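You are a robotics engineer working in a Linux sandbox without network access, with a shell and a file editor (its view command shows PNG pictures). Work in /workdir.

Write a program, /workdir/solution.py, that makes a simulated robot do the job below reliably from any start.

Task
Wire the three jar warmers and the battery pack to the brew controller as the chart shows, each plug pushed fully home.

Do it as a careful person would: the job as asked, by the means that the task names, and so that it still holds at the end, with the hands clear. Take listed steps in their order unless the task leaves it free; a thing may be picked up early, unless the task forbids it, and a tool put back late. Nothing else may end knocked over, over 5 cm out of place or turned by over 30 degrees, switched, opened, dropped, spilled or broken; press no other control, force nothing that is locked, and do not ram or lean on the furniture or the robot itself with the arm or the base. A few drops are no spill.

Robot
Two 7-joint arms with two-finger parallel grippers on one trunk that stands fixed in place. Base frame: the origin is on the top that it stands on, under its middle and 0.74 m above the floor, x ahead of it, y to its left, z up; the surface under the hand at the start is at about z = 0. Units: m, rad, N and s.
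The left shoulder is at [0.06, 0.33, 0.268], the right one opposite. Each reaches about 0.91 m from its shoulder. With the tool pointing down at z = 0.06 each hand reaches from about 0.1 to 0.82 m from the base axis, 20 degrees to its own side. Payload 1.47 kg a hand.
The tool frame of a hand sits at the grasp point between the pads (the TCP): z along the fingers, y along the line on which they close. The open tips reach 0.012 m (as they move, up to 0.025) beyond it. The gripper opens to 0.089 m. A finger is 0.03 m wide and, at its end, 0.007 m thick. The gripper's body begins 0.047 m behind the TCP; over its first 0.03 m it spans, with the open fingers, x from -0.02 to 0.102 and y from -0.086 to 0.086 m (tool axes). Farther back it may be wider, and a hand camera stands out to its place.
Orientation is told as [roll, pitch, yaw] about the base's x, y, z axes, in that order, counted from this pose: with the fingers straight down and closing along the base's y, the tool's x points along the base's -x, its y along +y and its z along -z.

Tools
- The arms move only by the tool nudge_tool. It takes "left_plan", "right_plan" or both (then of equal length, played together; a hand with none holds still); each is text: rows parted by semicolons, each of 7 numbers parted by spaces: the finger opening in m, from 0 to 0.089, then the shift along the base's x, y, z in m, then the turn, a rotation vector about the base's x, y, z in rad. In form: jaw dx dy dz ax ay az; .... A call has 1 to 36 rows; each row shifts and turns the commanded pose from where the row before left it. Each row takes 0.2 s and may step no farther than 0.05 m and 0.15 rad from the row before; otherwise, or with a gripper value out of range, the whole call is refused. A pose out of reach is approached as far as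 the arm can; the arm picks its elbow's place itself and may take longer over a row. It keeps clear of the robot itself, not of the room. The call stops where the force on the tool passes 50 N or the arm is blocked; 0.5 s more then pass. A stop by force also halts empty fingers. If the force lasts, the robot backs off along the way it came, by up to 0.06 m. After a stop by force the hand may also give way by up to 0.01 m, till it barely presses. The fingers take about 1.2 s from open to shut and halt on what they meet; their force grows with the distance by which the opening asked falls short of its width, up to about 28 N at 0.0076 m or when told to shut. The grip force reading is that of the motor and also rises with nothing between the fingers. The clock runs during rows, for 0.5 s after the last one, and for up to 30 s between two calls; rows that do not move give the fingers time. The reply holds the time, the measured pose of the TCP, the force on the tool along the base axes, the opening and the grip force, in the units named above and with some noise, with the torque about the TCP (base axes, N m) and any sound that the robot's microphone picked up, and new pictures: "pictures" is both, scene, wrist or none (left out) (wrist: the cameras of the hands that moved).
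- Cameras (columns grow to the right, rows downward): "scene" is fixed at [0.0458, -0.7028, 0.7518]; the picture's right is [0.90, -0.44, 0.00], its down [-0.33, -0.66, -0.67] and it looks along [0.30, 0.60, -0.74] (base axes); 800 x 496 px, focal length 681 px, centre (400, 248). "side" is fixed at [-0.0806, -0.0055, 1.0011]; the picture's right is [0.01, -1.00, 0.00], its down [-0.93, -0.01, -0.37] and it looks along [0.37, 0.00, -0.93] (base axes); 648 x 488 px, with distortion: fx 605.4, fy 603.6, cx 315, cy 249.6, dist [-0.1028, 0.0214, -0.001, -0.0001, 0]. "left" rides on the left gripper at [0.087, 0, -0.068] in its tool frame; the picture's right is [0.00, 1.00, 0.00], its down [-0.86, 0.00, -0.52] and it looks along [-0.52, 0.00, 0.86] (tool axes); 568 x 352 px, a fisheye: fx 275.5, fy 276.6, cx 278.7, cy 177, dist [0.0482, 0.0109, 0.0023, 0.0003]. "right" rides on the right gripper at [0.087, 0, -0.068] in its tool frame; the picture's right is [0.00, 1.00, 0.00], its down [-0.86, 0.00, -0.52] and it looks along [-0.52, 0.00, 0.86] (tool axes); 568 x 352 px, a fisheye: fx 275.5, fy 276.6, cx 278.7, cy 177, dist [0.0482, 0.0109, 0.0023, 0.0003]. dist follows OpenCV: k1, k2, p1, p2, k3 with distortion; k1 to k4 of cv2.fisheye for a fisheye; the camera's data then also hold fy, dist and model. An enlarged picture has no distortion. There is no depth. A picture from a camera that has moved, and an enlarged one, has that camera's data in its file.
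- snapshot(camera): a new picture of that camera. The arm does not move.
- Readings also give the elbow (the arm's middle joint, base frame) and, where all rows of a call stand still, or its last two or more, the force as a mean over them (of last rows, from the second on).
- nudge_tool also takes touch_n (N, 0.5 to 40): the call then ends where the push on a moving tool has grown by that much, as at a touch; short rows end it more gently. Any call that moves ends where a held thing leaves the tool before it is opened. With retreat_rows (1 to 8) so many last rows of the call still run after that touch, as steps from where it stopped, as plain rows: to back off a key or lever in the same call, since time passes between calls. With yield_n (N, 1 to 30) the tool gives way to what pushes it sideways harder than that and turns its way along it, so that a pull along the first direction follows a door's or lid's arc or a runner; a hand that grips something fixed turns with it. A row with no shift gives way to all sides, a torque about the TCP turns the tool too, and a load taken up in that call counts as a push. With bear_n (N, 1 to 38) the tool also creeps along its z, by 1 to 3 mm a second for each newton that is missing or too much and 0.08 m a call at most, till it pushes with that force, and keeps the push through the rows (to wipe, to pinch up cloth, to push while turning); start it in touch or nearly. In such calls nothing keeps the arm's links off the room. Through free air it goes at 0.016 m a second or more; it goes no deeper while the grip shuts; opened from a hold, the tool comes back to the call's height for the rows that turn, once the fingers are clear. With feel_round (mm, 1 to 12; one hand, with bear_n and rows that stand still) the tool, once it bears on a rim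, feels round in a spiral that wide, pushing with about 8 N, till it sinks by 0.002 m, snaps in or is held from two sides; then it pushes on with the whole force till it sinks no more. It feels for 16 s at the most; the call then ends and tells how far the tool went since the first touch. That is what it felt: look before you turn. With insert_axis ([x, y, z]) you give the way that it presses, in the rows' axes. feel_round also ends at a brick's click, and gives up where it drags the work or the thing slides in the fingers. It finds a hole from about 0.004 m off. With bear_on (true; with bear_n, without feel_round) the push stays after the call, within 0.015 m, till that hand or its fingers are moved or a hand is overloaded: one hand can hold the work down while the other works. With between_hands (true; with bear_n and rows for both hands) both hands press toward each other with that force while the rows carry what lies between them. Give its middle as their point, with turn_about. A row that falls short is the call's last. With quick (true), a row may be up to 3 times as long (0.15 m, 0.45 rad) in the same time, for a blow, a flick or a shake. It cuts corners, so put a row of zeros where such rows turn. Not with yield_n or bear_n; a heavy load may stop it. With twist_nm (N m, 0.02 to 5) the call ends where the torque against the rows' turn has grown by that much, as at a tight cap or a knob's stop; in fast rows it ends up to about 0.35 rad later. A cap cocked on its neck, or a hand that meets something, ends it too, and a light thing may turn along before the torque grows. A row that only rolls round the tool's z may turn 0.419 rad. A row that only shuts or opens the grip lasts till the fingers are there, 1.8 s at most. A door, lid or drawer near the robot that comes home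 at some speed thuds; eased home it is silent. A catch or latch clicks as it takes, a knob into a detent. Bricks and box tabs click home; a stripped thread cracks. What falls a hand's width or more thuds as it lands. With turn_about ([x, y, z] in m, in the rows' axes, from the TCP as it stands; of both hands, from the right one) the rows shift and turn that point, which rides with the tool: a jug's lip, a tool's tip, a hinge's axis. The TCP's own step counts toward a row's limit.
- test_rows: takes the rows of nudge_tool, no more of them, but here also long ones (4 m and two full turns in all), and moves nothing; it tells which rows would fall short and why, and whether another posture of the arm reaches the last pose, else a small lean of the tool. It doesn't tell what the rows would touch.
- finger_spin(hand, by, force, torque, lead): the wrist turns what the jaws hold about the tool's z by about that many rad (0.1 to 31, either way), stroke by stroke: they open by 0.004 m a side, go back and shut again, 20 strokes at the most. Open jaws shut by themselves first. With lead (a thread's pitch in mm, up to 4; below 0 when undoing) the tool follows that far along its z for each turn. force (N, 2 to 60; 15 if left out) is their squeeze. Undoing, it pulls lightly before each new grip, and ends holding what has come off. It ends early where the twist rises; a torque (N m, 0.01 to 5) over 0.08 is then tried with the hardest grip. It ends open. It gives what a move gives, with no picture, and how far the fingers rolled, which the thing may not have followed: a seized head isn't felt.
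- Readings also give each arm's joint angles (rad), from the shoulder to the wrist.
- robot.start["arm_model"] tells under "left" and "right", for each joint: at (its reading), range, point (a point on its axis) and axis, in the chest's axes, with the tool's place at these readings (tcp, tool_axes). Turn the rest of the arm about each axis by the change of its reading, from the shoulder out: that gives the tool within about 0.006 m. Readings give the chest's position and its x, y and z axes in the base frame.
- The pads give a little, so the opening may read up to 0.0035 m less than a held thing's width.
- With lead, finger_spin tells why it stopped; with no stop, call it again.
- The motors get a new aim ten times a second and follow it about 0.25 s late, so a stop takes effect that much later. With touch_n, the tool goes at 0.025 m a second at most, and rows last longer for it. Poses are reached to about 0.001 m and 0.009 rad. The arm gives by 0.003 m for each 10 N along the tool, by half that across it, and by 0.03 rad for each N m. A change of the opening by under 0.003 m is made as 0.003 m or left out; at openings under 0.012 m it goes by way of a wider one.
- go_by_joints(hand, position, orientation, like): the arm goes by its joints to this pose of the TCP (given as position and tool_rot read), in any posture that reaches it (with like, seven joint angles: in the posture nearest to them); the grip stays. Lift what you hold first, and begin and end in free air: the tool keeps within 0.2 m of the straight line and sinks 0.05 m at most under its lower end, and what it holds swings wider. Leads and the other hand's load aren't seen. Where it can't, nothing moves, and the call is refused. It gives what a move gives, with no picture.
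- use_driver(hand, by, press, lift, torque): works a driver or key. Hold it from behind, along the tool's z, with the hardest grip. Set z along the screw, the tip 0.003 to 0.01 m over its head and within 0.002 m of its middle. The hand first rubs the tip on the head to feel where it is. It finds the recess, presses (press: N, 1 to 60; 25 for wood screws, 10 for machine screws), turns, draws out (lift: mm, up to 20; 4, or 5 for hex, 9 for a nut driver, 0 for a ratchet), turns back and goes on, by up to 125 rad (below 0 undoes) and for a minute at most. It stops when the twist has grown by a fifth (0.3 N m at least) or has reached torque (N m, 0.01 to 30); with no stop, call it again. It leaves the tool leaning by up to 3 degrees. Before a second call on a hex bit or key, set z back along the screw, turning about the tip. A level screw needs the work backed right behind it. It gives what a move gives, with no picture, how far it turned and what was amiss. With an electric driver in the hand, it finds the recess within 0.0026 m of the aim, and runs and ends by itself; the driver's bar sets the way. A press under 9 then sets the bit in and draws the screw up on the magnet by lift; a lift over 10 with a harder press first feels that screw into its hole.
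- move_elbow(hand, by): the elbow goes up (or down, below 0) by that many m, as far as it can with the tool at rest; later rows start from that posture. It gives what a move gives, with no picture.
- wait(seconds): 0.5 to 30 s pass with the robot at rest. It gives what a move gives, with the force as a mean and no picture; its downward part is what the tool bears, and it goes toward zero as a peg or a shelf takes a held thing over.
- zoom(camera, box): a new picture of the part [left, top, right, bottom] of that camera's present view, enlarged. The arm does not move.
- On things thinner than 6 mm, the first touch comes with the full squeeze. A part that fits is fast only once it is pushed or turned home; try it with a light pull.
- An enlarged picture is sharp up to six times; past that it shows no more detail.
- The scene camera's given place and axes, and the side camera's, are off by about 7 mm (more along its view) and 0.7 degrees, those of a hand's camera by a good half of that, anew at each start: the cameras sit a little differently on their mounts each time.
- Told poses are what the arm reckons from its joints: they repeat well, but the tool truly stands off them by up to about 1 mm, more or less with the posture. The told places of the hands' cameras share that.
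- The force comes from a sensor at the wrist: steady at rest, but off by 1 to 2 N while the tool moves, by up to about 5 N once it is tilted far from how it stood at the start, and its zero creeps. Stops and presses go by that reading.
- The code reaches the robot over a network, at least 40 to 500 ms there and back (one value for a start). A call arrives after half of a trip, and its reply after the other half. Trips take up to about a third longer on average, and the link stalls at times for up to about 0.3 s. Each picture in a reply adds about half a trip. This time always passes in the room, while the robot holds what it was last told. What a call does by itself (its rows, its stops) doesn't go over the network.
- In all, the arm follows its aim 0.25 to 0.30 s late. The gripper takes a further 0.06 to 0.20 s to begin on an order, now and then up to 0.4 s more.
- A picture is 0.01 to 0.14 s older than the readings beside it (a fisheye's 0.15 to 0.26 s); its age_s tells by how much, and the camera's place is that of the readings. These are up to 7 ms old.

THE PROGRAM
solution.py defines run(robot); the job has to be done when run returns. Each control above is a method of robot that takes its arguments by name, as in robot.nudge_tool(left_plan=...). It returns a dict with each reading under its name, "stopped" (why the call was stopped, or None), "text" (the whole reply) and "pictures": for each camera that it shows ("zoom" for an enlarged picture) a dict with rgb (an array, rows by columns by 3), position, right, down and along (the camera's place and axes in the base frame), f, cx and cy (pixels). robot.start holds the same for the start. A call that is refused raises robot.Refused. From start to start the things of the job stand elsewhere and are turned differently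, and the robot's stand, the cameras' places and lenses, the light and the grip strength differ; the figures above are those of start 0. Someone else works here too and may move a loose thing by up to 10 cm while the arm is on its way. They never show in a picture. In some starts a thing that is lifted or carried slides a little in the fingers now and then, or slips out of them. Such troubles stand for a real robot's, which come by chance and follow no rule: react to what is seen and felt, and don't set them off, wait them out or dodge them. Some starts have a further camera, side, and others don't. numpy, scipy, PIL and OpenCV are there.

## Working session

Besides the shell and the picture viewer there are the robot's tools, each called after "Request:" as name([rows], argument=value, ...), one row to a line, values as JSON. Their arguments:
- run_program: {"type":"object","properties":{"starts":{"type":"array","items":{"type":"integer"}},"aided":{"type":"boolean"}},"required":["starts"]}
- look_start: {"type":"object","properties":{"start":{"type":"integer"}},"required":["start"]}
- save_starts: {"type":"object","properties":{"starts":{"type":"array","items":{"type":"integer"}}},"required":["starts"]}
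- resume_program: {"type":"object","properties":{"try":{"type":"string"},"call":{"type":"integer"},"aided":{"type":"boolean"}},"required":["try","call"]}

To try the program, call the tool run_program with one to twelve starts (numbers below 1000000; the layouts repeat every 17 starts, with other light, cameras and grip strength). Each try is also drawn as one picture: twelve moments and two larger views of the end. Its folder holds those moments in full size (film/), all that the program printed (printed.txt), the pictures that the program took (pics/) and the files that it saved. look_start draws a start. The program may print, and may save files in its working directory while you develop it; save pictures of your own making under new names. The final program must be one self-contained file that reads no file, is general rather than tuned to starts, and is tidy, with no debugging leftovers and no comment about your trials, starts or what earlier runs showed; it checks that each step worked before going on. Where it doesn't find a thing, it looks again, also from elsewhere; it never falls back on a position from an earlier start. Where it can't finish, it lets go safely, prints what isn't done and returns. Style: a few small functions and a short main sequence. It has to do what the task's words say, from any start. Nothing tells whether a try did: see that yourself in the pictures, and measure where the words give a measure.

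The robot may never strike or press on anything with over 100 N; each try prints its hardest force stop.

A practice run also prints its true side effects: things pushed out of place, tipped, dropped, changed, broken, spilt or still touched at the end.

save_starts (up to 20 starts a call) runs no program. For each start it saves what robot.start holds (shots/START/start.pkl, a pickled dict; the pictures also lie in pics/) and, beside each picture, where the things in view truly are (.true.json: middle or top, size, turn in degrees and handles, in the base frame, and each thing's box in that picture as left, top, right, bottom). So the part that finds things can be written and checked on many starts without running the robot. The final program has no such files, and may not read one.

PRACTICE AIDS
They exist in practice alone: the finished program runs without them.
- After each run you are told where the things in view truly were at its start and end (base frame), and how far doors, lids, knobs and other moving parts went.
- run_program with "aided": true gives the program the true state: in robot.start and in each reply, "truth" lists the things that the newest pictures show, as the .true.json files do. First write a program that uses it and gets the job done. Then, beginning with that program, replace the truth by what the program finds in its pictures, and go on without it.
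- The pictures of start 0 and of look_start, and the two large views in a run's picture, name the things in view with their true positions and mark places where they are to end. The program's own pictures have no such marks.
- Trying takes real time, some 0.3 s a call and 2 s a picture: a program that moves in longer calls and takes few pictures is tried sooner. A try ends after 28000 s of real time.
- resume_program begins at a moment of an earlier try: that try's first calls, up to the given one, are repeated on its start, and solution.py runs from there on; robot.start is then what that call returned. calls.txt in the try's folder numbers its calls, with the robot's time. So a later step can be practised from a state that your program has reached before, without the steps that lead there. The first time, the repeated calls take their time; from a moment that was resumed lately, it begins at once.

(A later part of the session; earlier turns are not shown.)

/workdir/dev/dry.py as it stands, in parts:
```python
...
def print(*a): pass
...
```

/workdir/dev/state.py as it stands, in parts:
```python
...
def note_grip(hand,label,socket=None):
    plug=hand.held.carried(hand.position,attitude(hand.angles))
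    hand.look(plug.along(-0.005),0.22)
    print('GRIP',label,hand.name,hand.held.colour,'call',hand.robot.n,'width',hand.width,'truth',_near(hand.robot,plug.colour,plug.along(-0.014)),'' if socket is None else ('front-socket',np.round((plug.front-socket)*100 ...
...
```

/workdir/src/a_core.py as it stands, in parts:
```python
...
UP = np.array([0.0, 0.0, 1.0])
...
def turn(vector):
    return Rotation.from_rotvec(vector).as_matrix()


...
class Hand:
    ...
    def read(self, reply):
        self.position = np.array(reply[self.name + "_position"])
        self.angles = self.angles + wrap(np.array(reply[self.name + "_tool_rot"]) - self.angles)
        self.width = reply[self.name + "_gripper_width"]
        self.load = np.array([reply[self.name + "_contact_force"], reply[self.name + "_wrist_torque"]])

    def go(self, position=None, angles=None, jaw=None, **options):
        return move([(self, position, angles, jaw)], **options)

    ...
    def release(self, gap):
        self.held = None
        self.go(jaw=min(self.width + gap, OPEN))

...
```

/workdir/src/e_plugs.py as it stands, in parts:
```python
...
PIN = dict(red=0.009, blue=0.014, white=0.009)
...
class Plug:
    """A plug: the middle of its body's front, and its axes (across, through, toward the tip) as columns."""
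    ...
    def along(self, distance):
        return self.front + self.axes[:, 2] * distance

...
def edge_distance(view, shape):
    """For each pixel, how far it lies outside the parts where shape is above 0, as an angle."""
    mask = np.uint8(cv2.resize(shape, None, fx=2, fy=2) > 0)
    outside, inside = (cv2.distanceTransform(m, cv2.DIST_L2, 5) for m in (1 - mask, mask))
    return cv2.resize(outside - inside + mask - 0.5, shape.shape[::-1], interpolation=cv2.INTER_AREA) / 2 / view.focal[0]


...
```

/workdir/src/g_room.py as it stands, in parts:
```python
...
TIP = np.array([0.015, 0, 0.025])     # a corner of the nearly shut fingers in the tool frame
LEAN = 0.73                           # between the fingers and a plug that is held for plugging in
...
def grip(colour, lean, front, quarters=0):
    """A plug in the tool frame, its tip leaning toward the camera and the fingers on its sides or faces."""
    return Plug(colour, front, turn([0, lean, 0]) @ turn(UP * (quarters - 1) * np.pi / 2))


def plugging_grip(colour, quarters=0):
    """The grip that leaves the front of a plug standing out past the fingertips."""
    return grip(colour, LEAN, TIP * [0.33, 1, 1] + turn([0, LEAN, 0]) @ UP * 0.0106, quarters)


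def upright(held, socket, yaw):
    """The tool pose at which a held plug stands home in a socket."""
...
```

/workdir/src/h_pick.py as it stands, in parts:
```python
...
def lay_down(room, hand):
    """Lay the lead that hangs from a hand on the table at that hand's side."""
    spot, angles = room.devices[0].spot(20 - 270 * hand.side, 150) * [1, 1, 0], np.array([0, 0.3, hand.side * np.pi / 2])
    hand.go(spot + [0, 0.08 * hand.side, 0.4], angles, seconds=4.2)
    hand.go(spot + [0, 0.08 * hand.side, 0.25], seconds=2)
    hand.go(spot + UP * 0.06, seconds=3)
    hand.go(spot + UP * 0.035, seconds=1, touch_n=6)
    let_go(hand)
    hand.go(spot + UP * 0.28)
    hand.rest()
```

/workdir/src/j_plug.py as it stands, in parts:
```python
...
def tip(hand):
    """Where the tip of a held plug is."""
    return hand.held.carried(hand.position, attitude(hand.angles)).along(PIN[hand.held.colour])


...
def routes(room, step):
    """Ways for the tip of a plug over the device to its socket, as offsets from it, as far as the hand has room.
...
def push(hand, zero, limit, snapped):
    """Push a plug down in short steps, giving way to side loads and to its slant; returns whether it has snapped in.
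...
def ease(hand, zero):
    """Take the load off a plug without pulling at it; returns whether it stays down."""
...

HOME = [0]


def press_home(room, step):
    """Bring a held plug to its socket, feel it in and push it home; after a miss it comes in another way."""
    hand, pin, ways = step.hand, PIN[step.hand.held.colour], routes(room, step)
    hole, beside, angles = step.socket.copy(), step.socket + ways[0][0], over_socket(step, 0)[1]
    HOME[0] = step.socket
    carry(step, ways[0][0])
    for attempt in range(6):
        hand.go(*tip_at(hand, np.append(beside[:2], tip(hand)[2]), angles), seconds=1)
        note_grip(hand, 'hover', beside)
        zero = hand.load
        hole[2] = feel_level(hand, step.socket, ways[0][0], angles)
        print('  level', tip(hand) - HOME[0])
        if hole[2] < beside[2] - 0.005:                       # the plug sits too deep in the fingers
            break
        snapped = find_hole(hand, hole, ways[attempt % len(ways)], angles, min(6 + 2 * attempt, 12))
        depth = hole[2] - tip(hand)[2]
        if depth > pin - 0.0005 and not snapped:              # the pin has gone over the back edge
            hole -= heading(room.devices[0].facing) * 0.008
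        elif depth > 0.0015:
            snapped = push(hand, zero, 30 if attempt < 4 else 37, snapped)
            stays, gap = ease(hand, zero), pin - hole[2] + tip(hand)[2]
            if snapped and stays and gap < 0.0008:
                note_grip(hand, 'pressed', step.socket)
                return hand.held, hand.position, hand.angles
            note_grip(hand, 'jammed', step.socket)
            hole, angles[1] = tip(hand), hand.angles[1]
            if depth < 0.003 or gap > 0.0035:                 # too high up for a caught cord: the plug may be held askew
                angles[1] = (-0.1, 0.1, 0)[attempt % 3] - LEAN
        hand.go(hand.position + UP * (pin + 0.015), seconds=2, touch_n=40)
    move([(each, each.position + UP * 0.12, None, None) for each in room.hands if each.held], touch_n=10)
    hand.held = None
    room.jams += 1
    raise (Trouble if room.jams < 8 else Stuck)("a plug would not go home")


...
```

View /workdir/dev/v/m.jpg

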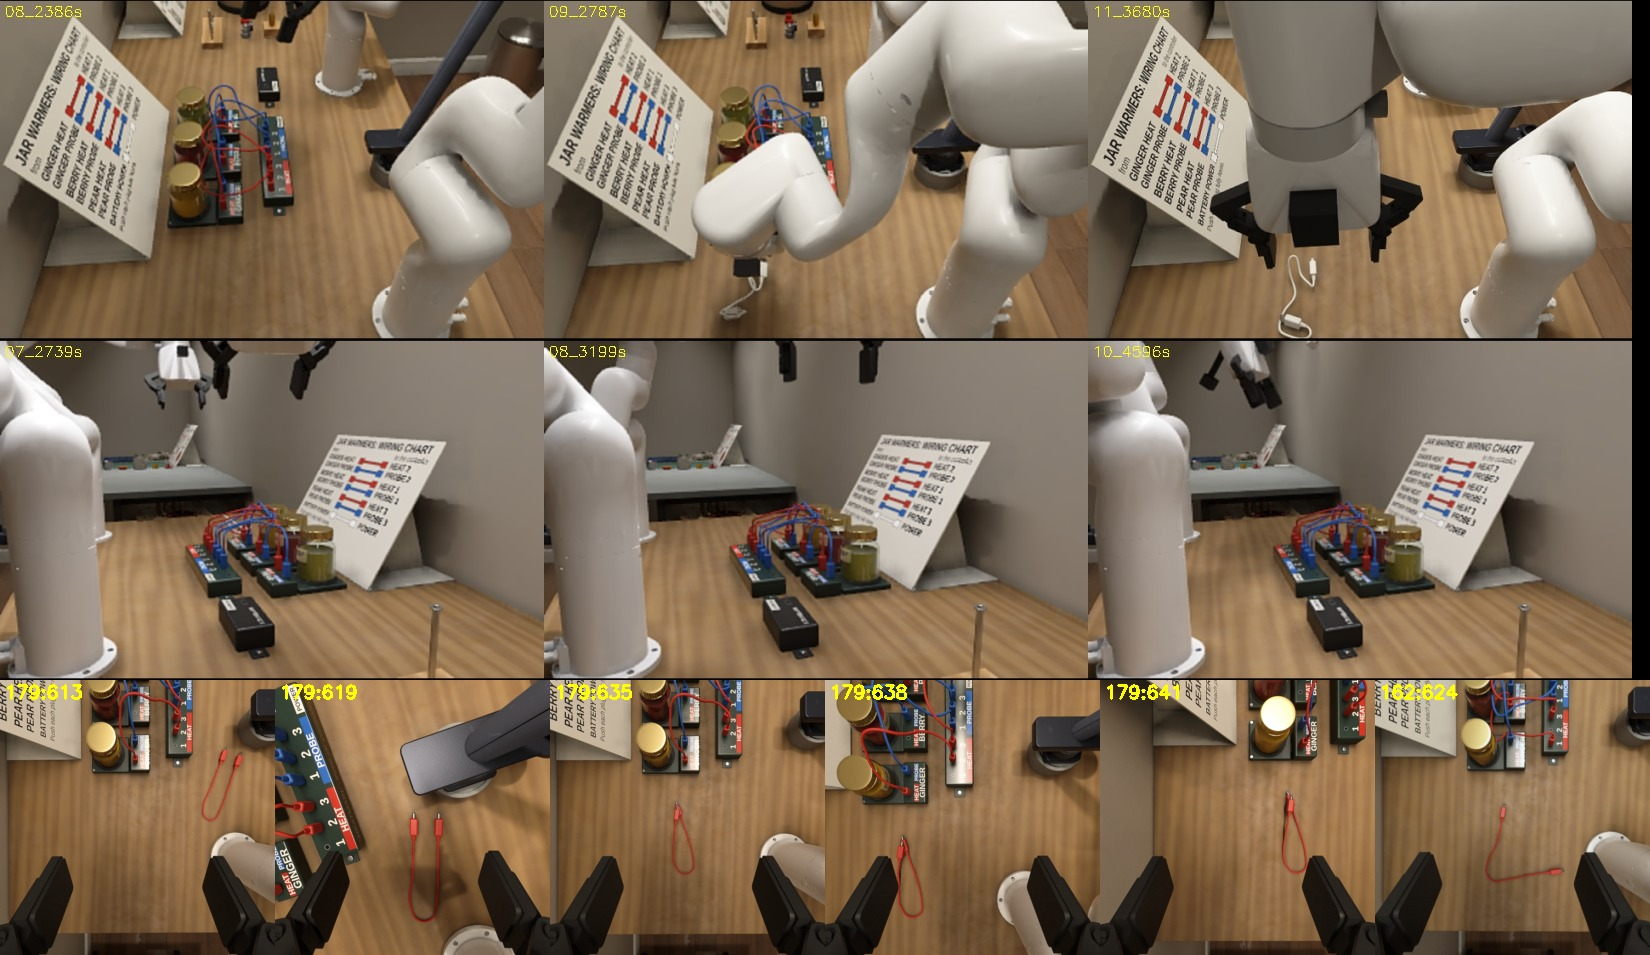

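```bash
cd /workdir; python - <<'E'
def rep(p,old,new):
    s=open(p).read(); assert s.count(old)==1,(p,old); open(p,'w').write(s.replace(old,new))
rep('src/g_room.py','''    """The grip that leaves the front of a plug standing out past the fingertips."""
    return grip(colour, LEAN, TIP * [0.33, 1, 1] + turn([0, LEAN, 0]) @ UP * 0.0106, quarters)''',
'''    """The grip that leaves the front of a plug standing out past the fingertips.

    The power lead has so much slack that it lies under them, so its plugs stand out farther."""
    out = 0.0131 if colour == "white" else 0.0106
    return grip(colour, LEAN, TIP * [0.33, 1, 1] + turn([0, LEAN, 0]) @ UP * out, quarters)''')
rep('src/e_plugs.py','''    outside, inside = (cv2.distanceTransform(m, cv2.DIST_L2, 5) for m in (1 - mask, mask))''',
'''    outside, inside = (np.minimum(cv2.distanceTransform(m, cv2.DIST_L2, 5), len(m)) for m in (1 - mask, mask))''')
rep('src/j_plug.py','''HOME = [0]
''','''def shift_grip(hand):
    """Take hold of a plug that stands in its socket a little higher up, which lifts the fingertips off any cord."""
    held = hand.held
    hand.release(0.006)
    hand.go(hand.position + UP * 0.003, seconds=0.6, touch_n=20)
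    hand.grip(Plug(held.colour, held.along(0.003), held.axes))


def seat(hand, zero, level, limit, snapped, may_shift):
    """Push a plug home from a device's level; returns whether it has snapped in and stays, and the gap under it."""
    snapped = push(hand, zero, limit, snapped)
    stays, gap = ease(hand, zero), tip(hand)[2] + PIN[hand.held.colour] - level
    print('  gap', gap * 1000, snapped, stays)
    if may_shift and 0.0005 < gap < 0.003:
        note_grip(hand, 'shift', HOME[0])
        shift_grip(hand)
        return seat(hand, zero, level, limit, snapped, False)
    return snapped and stays, gap


HOME = [0]
''')
s=open('src/j_plug.py').read()
old=s[s.index("            snapped = push(hand, zero, 30 if attempt < 4"):s.index("        hand.go(hand.position + UP * (pin + 0.015)")]
rep('src/j_plug.py',old,'''            may_shift = hand.held is caught and caught.colour == "white"
            fast, gap = seat(hand, zero, hole[2], 30 if attempt < 4 else 37, snapped, may_shift)
            if fast and gap < 0.0008 + 0.0002 * attempt:
                note_grip(hand, 'pressed', step.socket)
                return hand.held, hand.position, hand.angles
            note_grip(hand, 'jammed', step.socket)
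            hole, angles[1] = tip(hand), hand.angles[1]
            if not fast and (depth < 0.003 or gap > 0.0035):  # too high up for a caught cord: the plug may be held askew
                angles[1] = (-0.1, 0.1, 0)[attempt % 3] - LEAN
''')
rep('src/j_plug.py','''    hand, pin, ways = step.hand, PIN[step.hand.held.colour], routes(room, step)
''','''    hand, caught, pin, ways = step.hand, step.hand.held, PIN[step.hand.held.colour], routes(room, step)
''')
s=open('src/h_pick.py').read()
old=s[s.index('    """Lay the lead that hangs'):s.index("    hand.go(spot + UP * 0.035")]
rep('src/h_pick.py',old,'''    """Lay the lead that hangs from a hand on the table at that hand's side; a last step aside keeps its plugs apart."""
    spot, angles = room.devices[0].spot(20 - 270 * hand.side, 150) * [1, 1, 0], np.array([0, 0.3, hand.side * np.pi / 2])
    for offset, seconds in (([-0.06, 0.08, 0.4], 4.2), ([-0.06, 0.08, 0.25], 2), ([-0.06, 0, 0.06], 3), ([0, 0, 0.05], 1.5)):
        hand.go(spot + np.multiply(offset, [1, hand.side, 1]), angles, seconds=seconds)
''')
E
cat dev/final.py; cat dev/state.py | head -60; python - <<'E'
import sys; sys.path.insert(0,'/workdir/dev')
import os; os.chdir('/workdir/dev')
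from off import *
v=type('V',(),dict(focal=[600,600]))
print(edge_distance(v,-np.ones((100,100),np.float32)).max(), edge_distance(v,np.ones((100,100),np.float32)).min())
E
```

```text
import glob,re,sys
s=''.join(open(f).read() for f in sorted(glob.glob('/workdir/src/*.py')))
s=re.sub(r"print\('TROUBLE2?', trouble.*",'print(f"Setback: {trouble}")',s)
s=s.replace('print(trouble)','print(f"Setback: {trouble}")')
s=s.replace('HOME = [0]\n\n\n','')
s=''.join(l for l in s.splitlines(True) if not re.match(r"\s*(print\('|note_catch\(|note_grip\(|keep\(|HOME\[0\] =)",l))
open(sys.argv[1] if len(sys.argv)>1 else '/workdir/solution.py','w').write(s)


# ======== dev state helpers
def restore(robot, folder):
    S=_pk.load(open(f'/workdir/runs/{folder}/survey.pkl','rb'))
    if 'left' not in robot.start.get('pictures',{}) or 'right' not in robot.start['pictures']:
        robot.start=dict(robot.wait(seconds=0.5)); robot.start['pictures']={n:robot.snapshot(camera=n)['pictures'][n] for n in ('left','right')}
    hands=[Hand(robot,'left'),Hand(robot,'right')]
    hands[0].other,hands[1].other=hands[::-1]
    for h,m,g in zip(hands,S['mounts'],S['gains']): h.mount,h.gain=m,g
    ds=[Device(f,*d) for f,d in zip((CONTROLLER,BATTERY,WARMER,WARMER,WARMER),S['devices'])]
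    return hands,ds,S
def keep(name,obj): _pk.dump(obj,open(name+'.pkl','wb'))
def truth(robot,colour):
    return [(t['centre'],t.get('yaw'),t.get('tilt')) for t in getattr(robot,'truth',[]) if t['name']==colour+' plug' and t['centre'][2]>0.012]
_N=[0]
def _near(robot,colour,point):
    T=truth(robot,colour)
    if not T: return None
    c=min(T,key=lambda t:np.linalg.norm(np.array(t[0])-point))
    return np.round((np.array(c[0])-point)*1000,1).tolist(),c[1:]
def note_catch(catcher,plug,fit):
    print('CATCH',catcher.name,plug.colour,'call',catcher.robot.n,'fit %.2f'%fit,'front',plug.front,'way',plug.axes[:,2],'truth',_near(catcher.robot,plug.colour,plug.along(-0.014)))
def note_grip(hand,label,socket=None):
    plug=hand.held.carried(hand.position,attitude(hand.angles))
    hand.look(plug.along(-0.005),0.22)
    print('GRIP',label,hand.name,hand.held.colour,'call',hand.robot.n,'width',hand.width,'truth',_near(hand.robot,plug.colour,plug.along(-0.014)),'' if socket is None else ('front-socket',np.round((plug.front-socket)*1000,1).tolist()))
def dev_wires(ds):
    controller,battery,*warmers=ds
    warmers=sorted(warmers,key=lambda w:-w.origin[1])
    wires=[Wire(f'{"LMR"[k]}-{c}{n}',c,(w.sockets[c,0],controller.sockets[c,n]),controller.facing) for k,(w,n) in enumerate(zip(warmers,(2,1,3))) for c in('red','blue')]
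    return wires+[Wire('power','white',(controller.sockets['white',0],battery.sockets['white',0]),controller.facing)]
0.16625 -0.16625
```

```bash
cd /workdir; ls; ls -lt runs | head -5
```

```text
__pycache__
dev
old
pics
runs
shots
solution.py
src
start0
total 760
drwxr-xr-x 4 agent agent 4096 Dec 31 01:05 038_start162
drwxr-xr-x 4 agent agent 4096 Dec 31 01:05 045_start179
drwxr-xr-x 4 agent agent 4096 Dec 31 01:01 045_start178
drwxr-xr-x 4 agent agent 4096 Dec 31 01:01 045_start175
```

```bash
cd /workdir; wc -l src/*.py; cat dev/mk.sh; cat dev/state.py; cat src/z_main.py
```

```text
  231 src/a_core.py
  111 src/b_calib.py
  112 src/c_devices.py
   64 src/d_chart.py
  122 src/e_plugs.py
   41 src/f_survey.py
  184 src/g_room.py
   97 src/h_pick.py
  127 src/i_hang.py
  297 src/j_plug.py
   81 src/z_main.py
 1467 total
#!/bin/bash
# usage: dev/mk.sh main.py [nodebug]
cd /workdir
cat src/[a-y]*.py $1 > solution.py; [ -z "$2" ] && cat dev/state.py >> solution.py
[ -z "$2" ] && cat dev/dbg.py >> solution.py
python -m py_compile solution.py && wc -l solution.py


# ======== dev state helpers
def restore(robot, folder):
    S=_pk.load(open(f'/workdir/runs/{folder}/survey.pkl','rb'))
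    if 'left' not in robot.start.get('pictures',{}) or 'right' not in robot.start['pictures']:
        robot.start=dict(robot.wait(seconds=0.5)); robot.start['pictures']={n:robot.snapshot(camera=n)['pictures'][n] for n in ('left','right')}
    hands=[Hand(robot,'left'),Hand(robot,'right')]
    hands[0].other,hands[1].other=hands[::-1]
    for h,m,g in zip(hands,S['mounts'],S['gains']): h.mount,h.gain=m,g
    ds=[Device(f,*d) for f,d in zip((CONTROLLER,BATTERY,WARMER,WARMER,WARMER),S['devices'])]
    return hands,ds,S
def keep(name,obj): _pk.dump(obj,open(name+'.pkl','wb'))
def truth(robot,colour):
    return [(t['centre'],t.get('yaw'),t.get('tilt')) for t in getattr(robot,'truth',[]) if t['name']==colour+' plug' and t['centre'][2]>0.012]
_N=[0]
def _near(robot,colour,point):
    T=truth(robot,colour)
    if not T: return None
    c=min(T,key=lambda t:np.linalg.norm(np.array(t[0])-point))
    return np.round((np.array(c[0])-point)*1000,1).tolist(),c[1:]
def note_catch(catcher,plug,fit):
    print('CATCH',catcher.name,plug.colour,'call',catcher.robot.n,'fit %.2f'%fit,'front',plug.front,'way',plug.axes[:,2],'truth',_near(catcher.robot,plug.colour,plug.along(-0.014)))
def note_grip(hand,label,socket=None):
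    plug=hand.held.carried(hand.position,attitude(hand.angles))
    hand.look(plug.along(-0.005),0.22)
    print('GRIP',label,hand.name,hand.held.colour,'call',hand.robot.n,'width',hand.width,'truth',_near(hand.robot,plug.colour,plug.along(-0.014)),'' if socket is None else ('front-socket',np.round((plug.front-socket)*1000,1).tolist()))
def dev_wires(ds):
    controller,battery,*warmers=ds
    warmers=sorted(warmers,key=lambda w:-w.origin[1])
    wires=[Wire(f'{"LMR"[k]}-{c}{n}',c,(w.sockets[c,0],controller.sockets[c,n]),controller.facing) for k,(w,n) in enumerate(zip(warmers,(2,1,3))) for c in('red','blue')]
    return wires+[Wire('power','white',(controller.sockets['white',0],battery.sockets['white',0]),controller.facing)]


# ---------------------------------------------------------------- the job

def persist(tries, action, *arguments):
    """The result of an action, which is tried anew after each setback."""
    for _ in range(tries):
        try:
            return action(*arguments)
        except Trouble as trouble:
            print('TROUBLE2', trouble, arguments[0].hands[0].robot.n); arguments[0].hands[0].robot.snapshot(camera='scene')
    raise Stuck("one setback followed another")


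def list_wires(controller, battery, asked):
    """The seven wires, each with its two sockets."""
    row = controller.sockets["red", 1] - controller.sockets["white", 0]
    facing = np.arctan2(-row[0], row[1])
    wires = [Wire(f"{colour} lead {n}", colour, (warmer.sockets[colour, 0], controller.sockets[colour, n]), facing)
             for colour, warmer, n in asked]
    return wires + [Wire("power lead", "white", (controller.sockets["white", 0], battery.sockets["white", 0]), facing)]


def look_round(hands):
    """Find the devices and read the chart, from other places if need be."""
    for middle in (-0.07, -0.03, -0.11):
        try:
            move([(hand, np.append(hand.position[:2], 0.37), None, None) for hand in hands])
            for hand in hands:
                hand.rest()
            views = survey(hands, middle)
            controller, battery, *warmers = devices = find_devices(views)
            chart_view, asked = study_chart(hands, views, controller, warmers)
            hands[0].rest()
            return Room(hands, devices, fixed_posts(warmers, chart_view)), list_wires(controller, battery, asked)
        except Trouble as trouble:
            print(trouble)
    raise Stuck("the devices or the chart could not be made out")


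def wire_up(room, wires):
    """Lay the wires in the order that leaves the hands most room; returns those that are done."""
    ranking, done = planner(room.hands, wires, room.posts + [BOOM_MARGIN]), frozenset()
    try:
        while len(done) < len(wires):
            done |= {persist(10, lay_wire, room, ranking(done))}
    except Stuck as reason:
        print(reason)
    return done


def standing(room, wires):
    """With the hands empty and clear: those of the wires whose plugs are both seen to stand in their sockets."""
    empty_hands(room)
    views = look_from(room.hands, room.middle, SURVEY[1:2] + SURVEY[4:5])
    for hand in room.hands:
        hand.rest()

    def seen(socket, colour):
        points = socket + np.outer(np.linspace(0.006, 0.022, 10), UP)[None]
        shares = [np.mean(coloured(view.sample(points), "pale" if colour == "white" else colour) > 0) for view in views]
        print('SEEN', colour, socket, shares)
        return sum(sorted(shares)[-2:]) > 1.1

    return [wire for wire in wires if all([seen(socket, wire.colour) for socket in wire.sockets])]


def run(robot):
    left, right = Hand(robot, "left"), Hand(robot, "right")
    left.other, right.other = right, left
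    missing = ["all leads"]
    try:
        room, wires = look_round([left, right])
        keep('survey',dict(mounts=[h.mount for h in room.hands],gains=[h.gain for h in room.hands],devices=[(d.origin,d.facing,d.sockets) for d in room.devices]))
        done = wire_up(room, wires)
        missing = [wire.name for wire in wires if wire not in done] or ["the last check"]
        done = persist(3, standing, room, done)
        missing = [wire.name for wire in wires if wire not in done]
    except Stuck as reason:
        print(reason)
    print("Not done: " + ", ".join(missing) if missing else "All seven leads are plugged in.")
```

```bash
cd /workdir; cat src/j_plug.py
```

```text
# ---------------------------------------------------------------- plugging in

GIVE = 0.0002                         # how far the hand is moved to shed a newton of load
FIRM = 25                             # the push that seats a plug once it has snapped in


def tip(hand):
    """Where the tip of a held plug is."""
    return hand.held.carried(hand.position, attitude(hand.angles)).along(PIN[hand.held.colour])


def tip_at(hand, point, angles):
    """The pose that puts the tip of a held plug at a point."""
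    return point - attitude(angles) @ hand.held.along(PIN[hand.held.colour]), angles


def over_socket(step, height):
    position, angles = upright(step.hand.held, step.socket, step.yaw)
    return position + UP * height, angles


def routes(room, step):
    """Ways for the tip of a plug over the device to its socket, as offsets from it, as far as the hand has room.

    The first slides up under the cords that hang there; the others drag a cord that lies there off to one side."""
    position, angles = over_socket(step, PIN[step.hand.held.colour])
    posts = [post for post in room.posts if np.linalg.norm(post[:2] - step.socket[:2]) > 0.001]

    def free(offset, least=0):
        shifts = np.outer(np.linspace(0, 1, 9), room.devices[0].spot(*offset) - room.devices[0].origin)
        gaps = np.array([clearance((position + shift, angles), posts) for shift in shifts])
        return shifts[max(np.cumprod(gaps >= min(gaps[0], 0.001)).sum() - 1, least)]

    fronts = np.array([(0, -27), (13, -20), (-13, -20), (16, -8), (-16, -8)])
    front = max(fronts, key=lambda offset: np.linalg.norm(free(offset)))
    start, over = free(front, 4), UP * 0.016
    sweeps = [[start, start + over, free(-0.3 * end) + over, free(-0.3 * end), free(end)]
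              for end in np.array([(0, -42), (-38, -12), (38, -12)]) if np.linalg.norm(free(end)) > 0.015]
    return [[start, free(-0.3 * front)], *sweeps]


def carry(step, shift):
    """Bring a plug down beside its socket; if the other hand holds the other end, it keeps the cord above."""
    hand, holder, swing = step.hand, step.hand.other, min(abs(step.yaw), 0.5)
    position, angles = over_socket(step, PIN[hand.held.colour] + 0.012)
    if holder.held:
        above = step.socket + [0.05, (0.04 + 0.02 * swing) * holder.side, -0.05 - 0.015 * swing]
        for height in (0.155, 0):
            move([(hand, position + shift + UP * height, angles, None), (holder, *holding(holder, above + UP * height), None)],
                 seconds=3)
    else:
        aside = hand.side * (step.socket[1] * hand.side < -0.15)      # keeps the wrist off the other shoulder
        hand.go(position + shift + [0, 0.03 * aside, 0.085], angles, seconds=4)
        hand.go(position + shift + [0, 0.018 * aside, 0.045], angles, seconds=1.2, touch_n=15)
        hand.go(position + shift, angles, seconds=1.2)


def touch_down(hand, point, angles):
    """Lower the tip of a held plug slowly toward a point, until it meets something."""
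    return hand.go(*tip_at(hand, point, angles), seconds=(tip(hand) - point)[2] / 0.006, touch_n=7)


def feel_level(hand, socket, offset, angles):
    """The height of a held plug's tip on the device beside a socket.

    A high touch may have been on a cord, so it is repeated nearer to the socket."""
    touch_down(hand, socket + offset - UP * 0.009, angles)
    if tip(hand)[2] > socket[2] + 0.001:
        print('  high', tip(hand) - HOME[0])
        hand.go(*tip_at(hand, tip(hand) - 0.4 * offset + UP * 0.0027, angles), seconds=0.8, touch_n=15)
        touch_down(hand, socket + 0.6 * offset - UP * 0.009, angles)
    return tip(hand)[2]


def find_hole(hand, hole, route, angles, reach):
    """Follow a route just above the device to a socket and feel for that; returns whether the plug snapped in."""
    for offset in (*route, 0):
        hand.go(*tip_at(hand, hole + offset + UP * 0.0027, angles), seconds=0.8, touch_n=15)
    reply = touch_down(hand, hole - UP * (PIN[hand.held.colour] + 0.002), angles)
    print('  touched', tip(hand) - HOME[0])
    if tip(hand)[2] > hole[2] - 0.0025:
        reply = hand.go(seconds=1, bear_n=12, feel_round=reach, insert_axis=[0, 0, -1])
        print('  felt', tip(hand) - HOME[0], hand.angles, bool(reply["stopped"]))
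        if "snap" not in reply["text"]:
            reply = hand.go(*tip_at(hand, tip(hand), angles), seconds=1, touch_n=25)
    return "snap" in reply["text"]


def push(hand, zero, limit, snapped):
    """Push a plug down in short steps, giving way to side loads and to its slant; returns whether it has snapped in.

    As a round pin snaps in it has to run on for a good millimetre, which it cannot do with a cord caught under its plug.
    The flat blade only snaps at the very end of its way."""
    before = np.inf
    for _ in range(18):
        force, torque = hand.load - zero
        slant = (torque - np.cross(tip(hand) - hand.position, force)) @ attitude(hand.angles)[:, 1]
        print('  pushed', tip(hand) - HOME[0], force, slant, hand.angles[1], snapped)
        swing = np.clip(0.2 * (slant - np.clip(slant, -0.07, 0.07)), -0.025, 0.025)
        swing *= not snapped and abs(hand.angles[1] + swing + LEAN) < 0.17
        missing = (FIRM if snapped else limit) - force[2]
        if missing < 0 and abs(swing) < 0.008:
            break
        shift = force * [GIVE, GIVE, 0] - UP * min(0.0008 * (missing > 0) + missing * GIVE, 0.0025)
        before = before if snapped else tip(hand)[2]
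        snapped |= "snap" in hand.go(*tip_at(hand, tip(hand) + shift, hand.angles + [0, swing, 0]), seconds=0.4)["text"]
    print('  ran on', (before - tip(hand)[2]) * 1000)
    return snapped and (hand.held.colour == "white" or before - tip(hand)[2] > 0.0011)


def ease(hand, zero):
    """Take the load off a plug without pulling at it; returns whether it stays down."""
    lowest = tip(hand)[2]
    for _ in range(8):
        load = (hand.load - zero)[0] - UP
        if np.linalg.norm(load) > 3:
            hand.go(hand.position + load * GIVE * 0.75, touch_n=40)
    print('  eased', tip(hand) - HOME[0], (hand.load - zero)[0], (tip(hand)[2] - lowest) * 1000)
    return tip(hand)[2] - lowest < 0.00065


def shift_grip(hand):
    """Take hold of a plug that stands in its socket a little higher up, which lifts the fingertips off any cord."""
    held = hand.held
    hand.release(0.006)
    hand.go(hand.position + UP * 0.003, seconds=0.6, touch_n=20)
    hand.grip(Plug(held.colour, held.along(0.003), held.axes))


def seat(hand, zero, level, limit, snapped, may_shift):
    """Push a plug home from a device's level; returns whether it has snapped in and stays, and the gap under it."""
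    snapped = push(hand, zero, limit, snapped)
    stays, gap = ease(hand, zero), tip(hand)[2] + PIN[hand.held.colour] - level
    print('  gap', gap * 1000, snapped, stays)
    if may_shift and 0.0005 < gap < 0.003:
        note_grip(hand, 'shift', HOME[0])
        shift_grip(hand)
        return seat(hand, zero, level, limit, snapped, False)
    return snapped and stays, gap


HOME = [0]


def press_home(room, step):
    """Bring a held plug to its socket, feel it in and push it home; after a miss it comes in another way."""
    hand, caught, pin, ways = step.hand, step.hand.held, PIN[step.hand.held.colour], routes(room, step)
    hole, beside, angles = step.socket.copy(), step.socket + ways[0][0], over_socket(step, 0)[1]
    HOME[0] = step.socket
    carry(step, ways[0][0])
    for attempt in range(6):
        hand.go(*tip_at(hand, np.append(beside[:2], tip(hand)[2]), angles), seconds=1)
        note_grip(hand, 'hover', beside)
        zero = hand.load
        hole[2] = feel_level(hand, step.socket, ways[0][0], angles)
        print('  level', tip(hand) - HOME[0])
        if hole[2] < beside[2] - 0.005:                       # the plug sits too deep in the fingers
            break
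        snapped = find_hole(hand, hole, ways[attempt % len(ways)], angles, min(6 + 2 * attempt, 12))
        depth = hole[2] - tip(hand)[2]
        if depth > pin - 0.0005 and not snapped:              # the pin has gone over the back edge
            hole -= heading(room.devices[0].facing) * 0.008
        elif depth > 0.0015:
            may_shift = hand.held is caught and caught.colour == "white"
            fast, gap = seat(hand, zero, hole[2], 30 if attempt < 4 else 37, snapped, may_shift)
            if fast and gap < 0.0008 + 0.0002 * attempt:
                note_grip(hand, 'pressed', step.socket)
                return hand.held, hand.position, hand.angles
            note_grip(hand, 'jammed', step.socket)
            hole, angles[1] = tip(hand), hand.angles[1]
            if not fast and (depth < 0.003 or gap > 0.0035):  # too high up for a caught cord: the plug may be held askew
                angles[1] = (-0.1, 0.1, 0)[attempt % 3] - LEAN
        hand.go(hand.position + UP * (pin + 0.015), seconds=2, touch_n=40)
    move([(each, each.position + UP * 0.12, None, None) for each in room.hands if each.held], touch_n=10)
    hand.held = None
    room.jams += 1
    raise (Trouble if room.jams < 8 else Stuck)("a plug would not go home")


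def unplug(hand, held, position, angles):
    """Take a plug out again, in the grip in which it went in."""
    hand.go(position + UP * 0.22, angles, BODY[held.colour][held.quarters()] + 0.01)
    hand.go(position + UP * 0.05, angles, seconds=2)
    hand.go(position, angles, seconds=2, touch_n=10)
    hand.grip(held)
    hand.go(position + UP * 0.04, angles, seconds=3, touch_n=40)


# ---------------------------------------------------------------- one lead

def ready(hand):
    """Whether a hand holds its plug in the grip for plugging in."""
    return hand.held.axes[2, 2] > np.cos(LEAN) - 0.01


def get_ready(steps):
    """Give each hand a plug in the grip for plugging in, with the first one below.

    Changing places twists the cord, so the plug that comes down is let go and caught anew; only a hand that
    has to be turned right round keeps it, since it cannot pass under the other one."""
    first = steps[0]
    while True:
        lower, upper = sorted(steps, key=lambda step: step.hand.position[2] if step.hand.held else 0)
        if not lower.hand.held:
            hoist(upper.hand)
            catch(lower.hand, lower.quarters)
        elif not ready(lower.hand):
            let_go(lower.hand)
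        elif ready(upper.hand) and lower is first and abs(lower.hand.angles[2] - first.yaw) < 2:
            return
        elif ready(upper.hand) and upper is first and abs(first.yaw) > 2:
            change_places(lower.hand, first.yaw)
        else:
            change_places(lower.hand, 0)
            let_go(upper.hand)


def get_clear(room):
    """Take the empty hands to their waiting places, and a held plug up from the devices."""
    for hand in sorted(room.hands, key=lambda hand: (bool(hand.held), -hand.position[2])):
        if not hand.held and np.linalg.norm(hand.position - waiting(hand)[0]) > 0.01:
            let_go(hand)
            withdraw(room, hand)
        elif hand.held and hand.position[2] < 0.11:
            hand.go(hand.position + UP * 0.05, seconds=2)


def empty_hands(room):
    """Lay down what the hands hold and take them to their waiting places."""
    lower, upper = sorted(room.hands, key=lambda hand: hand.position[2])
    if upper.held:
        lower.held = None
    get_clear(room)
    for hand in room.hands:
        try:
            if hand.held:
                hoist(hand)
                lay_down(room, hand)
        finally:
            hand.held = None


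def connect(room, steps, seated):
    """Plug in what is not yet seated of the lead in hand. A lost second plug is regained by taking the first one out."""
    if len(seated) == 1 and not steps[1].hand.held:
        unplug(steps[0].hand, *seated[0])
        seated.clear()
    if not seated:
        get_ready(steps)
    for step in steps[len(seated):]:
        seated.append(press_home(room, step))
        room.posts.append(plug_post(step.socket))
        let_go(step.hand)
        if "pop" in withdraw(room, step.hand):
            seated.pop()
            raise Trouble("a plug was pulled out again")


def see_through(room, steps):
    """Connect the lead that a hand holds, going back a stage after each setback."""
    seated = []
    for setbacks in range(10):
        if not seated and (setbacks > 4 or not any(hand.held for hand in room.hands)):
            raise Trouble("the lead has to be taken up anew")
        try:
            if setbacks:
                get_clear(room)
            return connect(room, steps, seated)
        except Trouble as trouble:
            print('TROUBLE', trouble, room.hands[0].robot.n); room.hands[0].robot.snapshot(camera='scene')
    steps[1].hand.held = None
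    raise Stuck("a lead could not be plugged in at both ends")


def lay_wire(room, options):
    """Take up a lead and lay the next wire with it. A colour that could not be picked up is put off."""
    empty_hands(room)
    _, wire, steps = min(options, key=lambda option: option[0] + room.misses[option[1].colour] // 2 * 4)
    room.misses[wire.colour] += 1
    first = steps[0].hand
    pick(room, wire.colour, first, wire.leaning(first, [option[1] for option in options]))
    room.misses[wire.colour] = 0
    print('WIRE',wire.name,[(s.hand.name,round(np.degrees(s.yaw)),s.quarters) for s in steps],'picker',[h.name for h in room.hands if h.held][0],'call',room.hands[0].robot.n)
    see_through(room, steps)
    print(f"The {wire.name} is in at both ends.")
    return wire


class Room:
    """The hands, the devices, the posts that the hands keep clear of, and what has been tried in picking leads up."""

    def __init__(self, hands, devices, posts):
        self.hands, self.devices, self.posts = hands, devices, posts
        self.middle = devices[0].origin[1] - 0.02
        self.tried, self.misses, self.jams = [], dict.fromkeys(BODY, 0), 0
```

```bash
cd /workdir; ls runs/045_start184 | head -20; ls runs | tail -5; grep -ril "min left\|minutes left\|deadline\|time left" runs/045* runs/044* 2>/dev/null | head
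```

```text
calls.txt
film
film.png
pics
printed.txt
solution.py
045_start180
045_start181
045_start182
045_start183
045_start184
```

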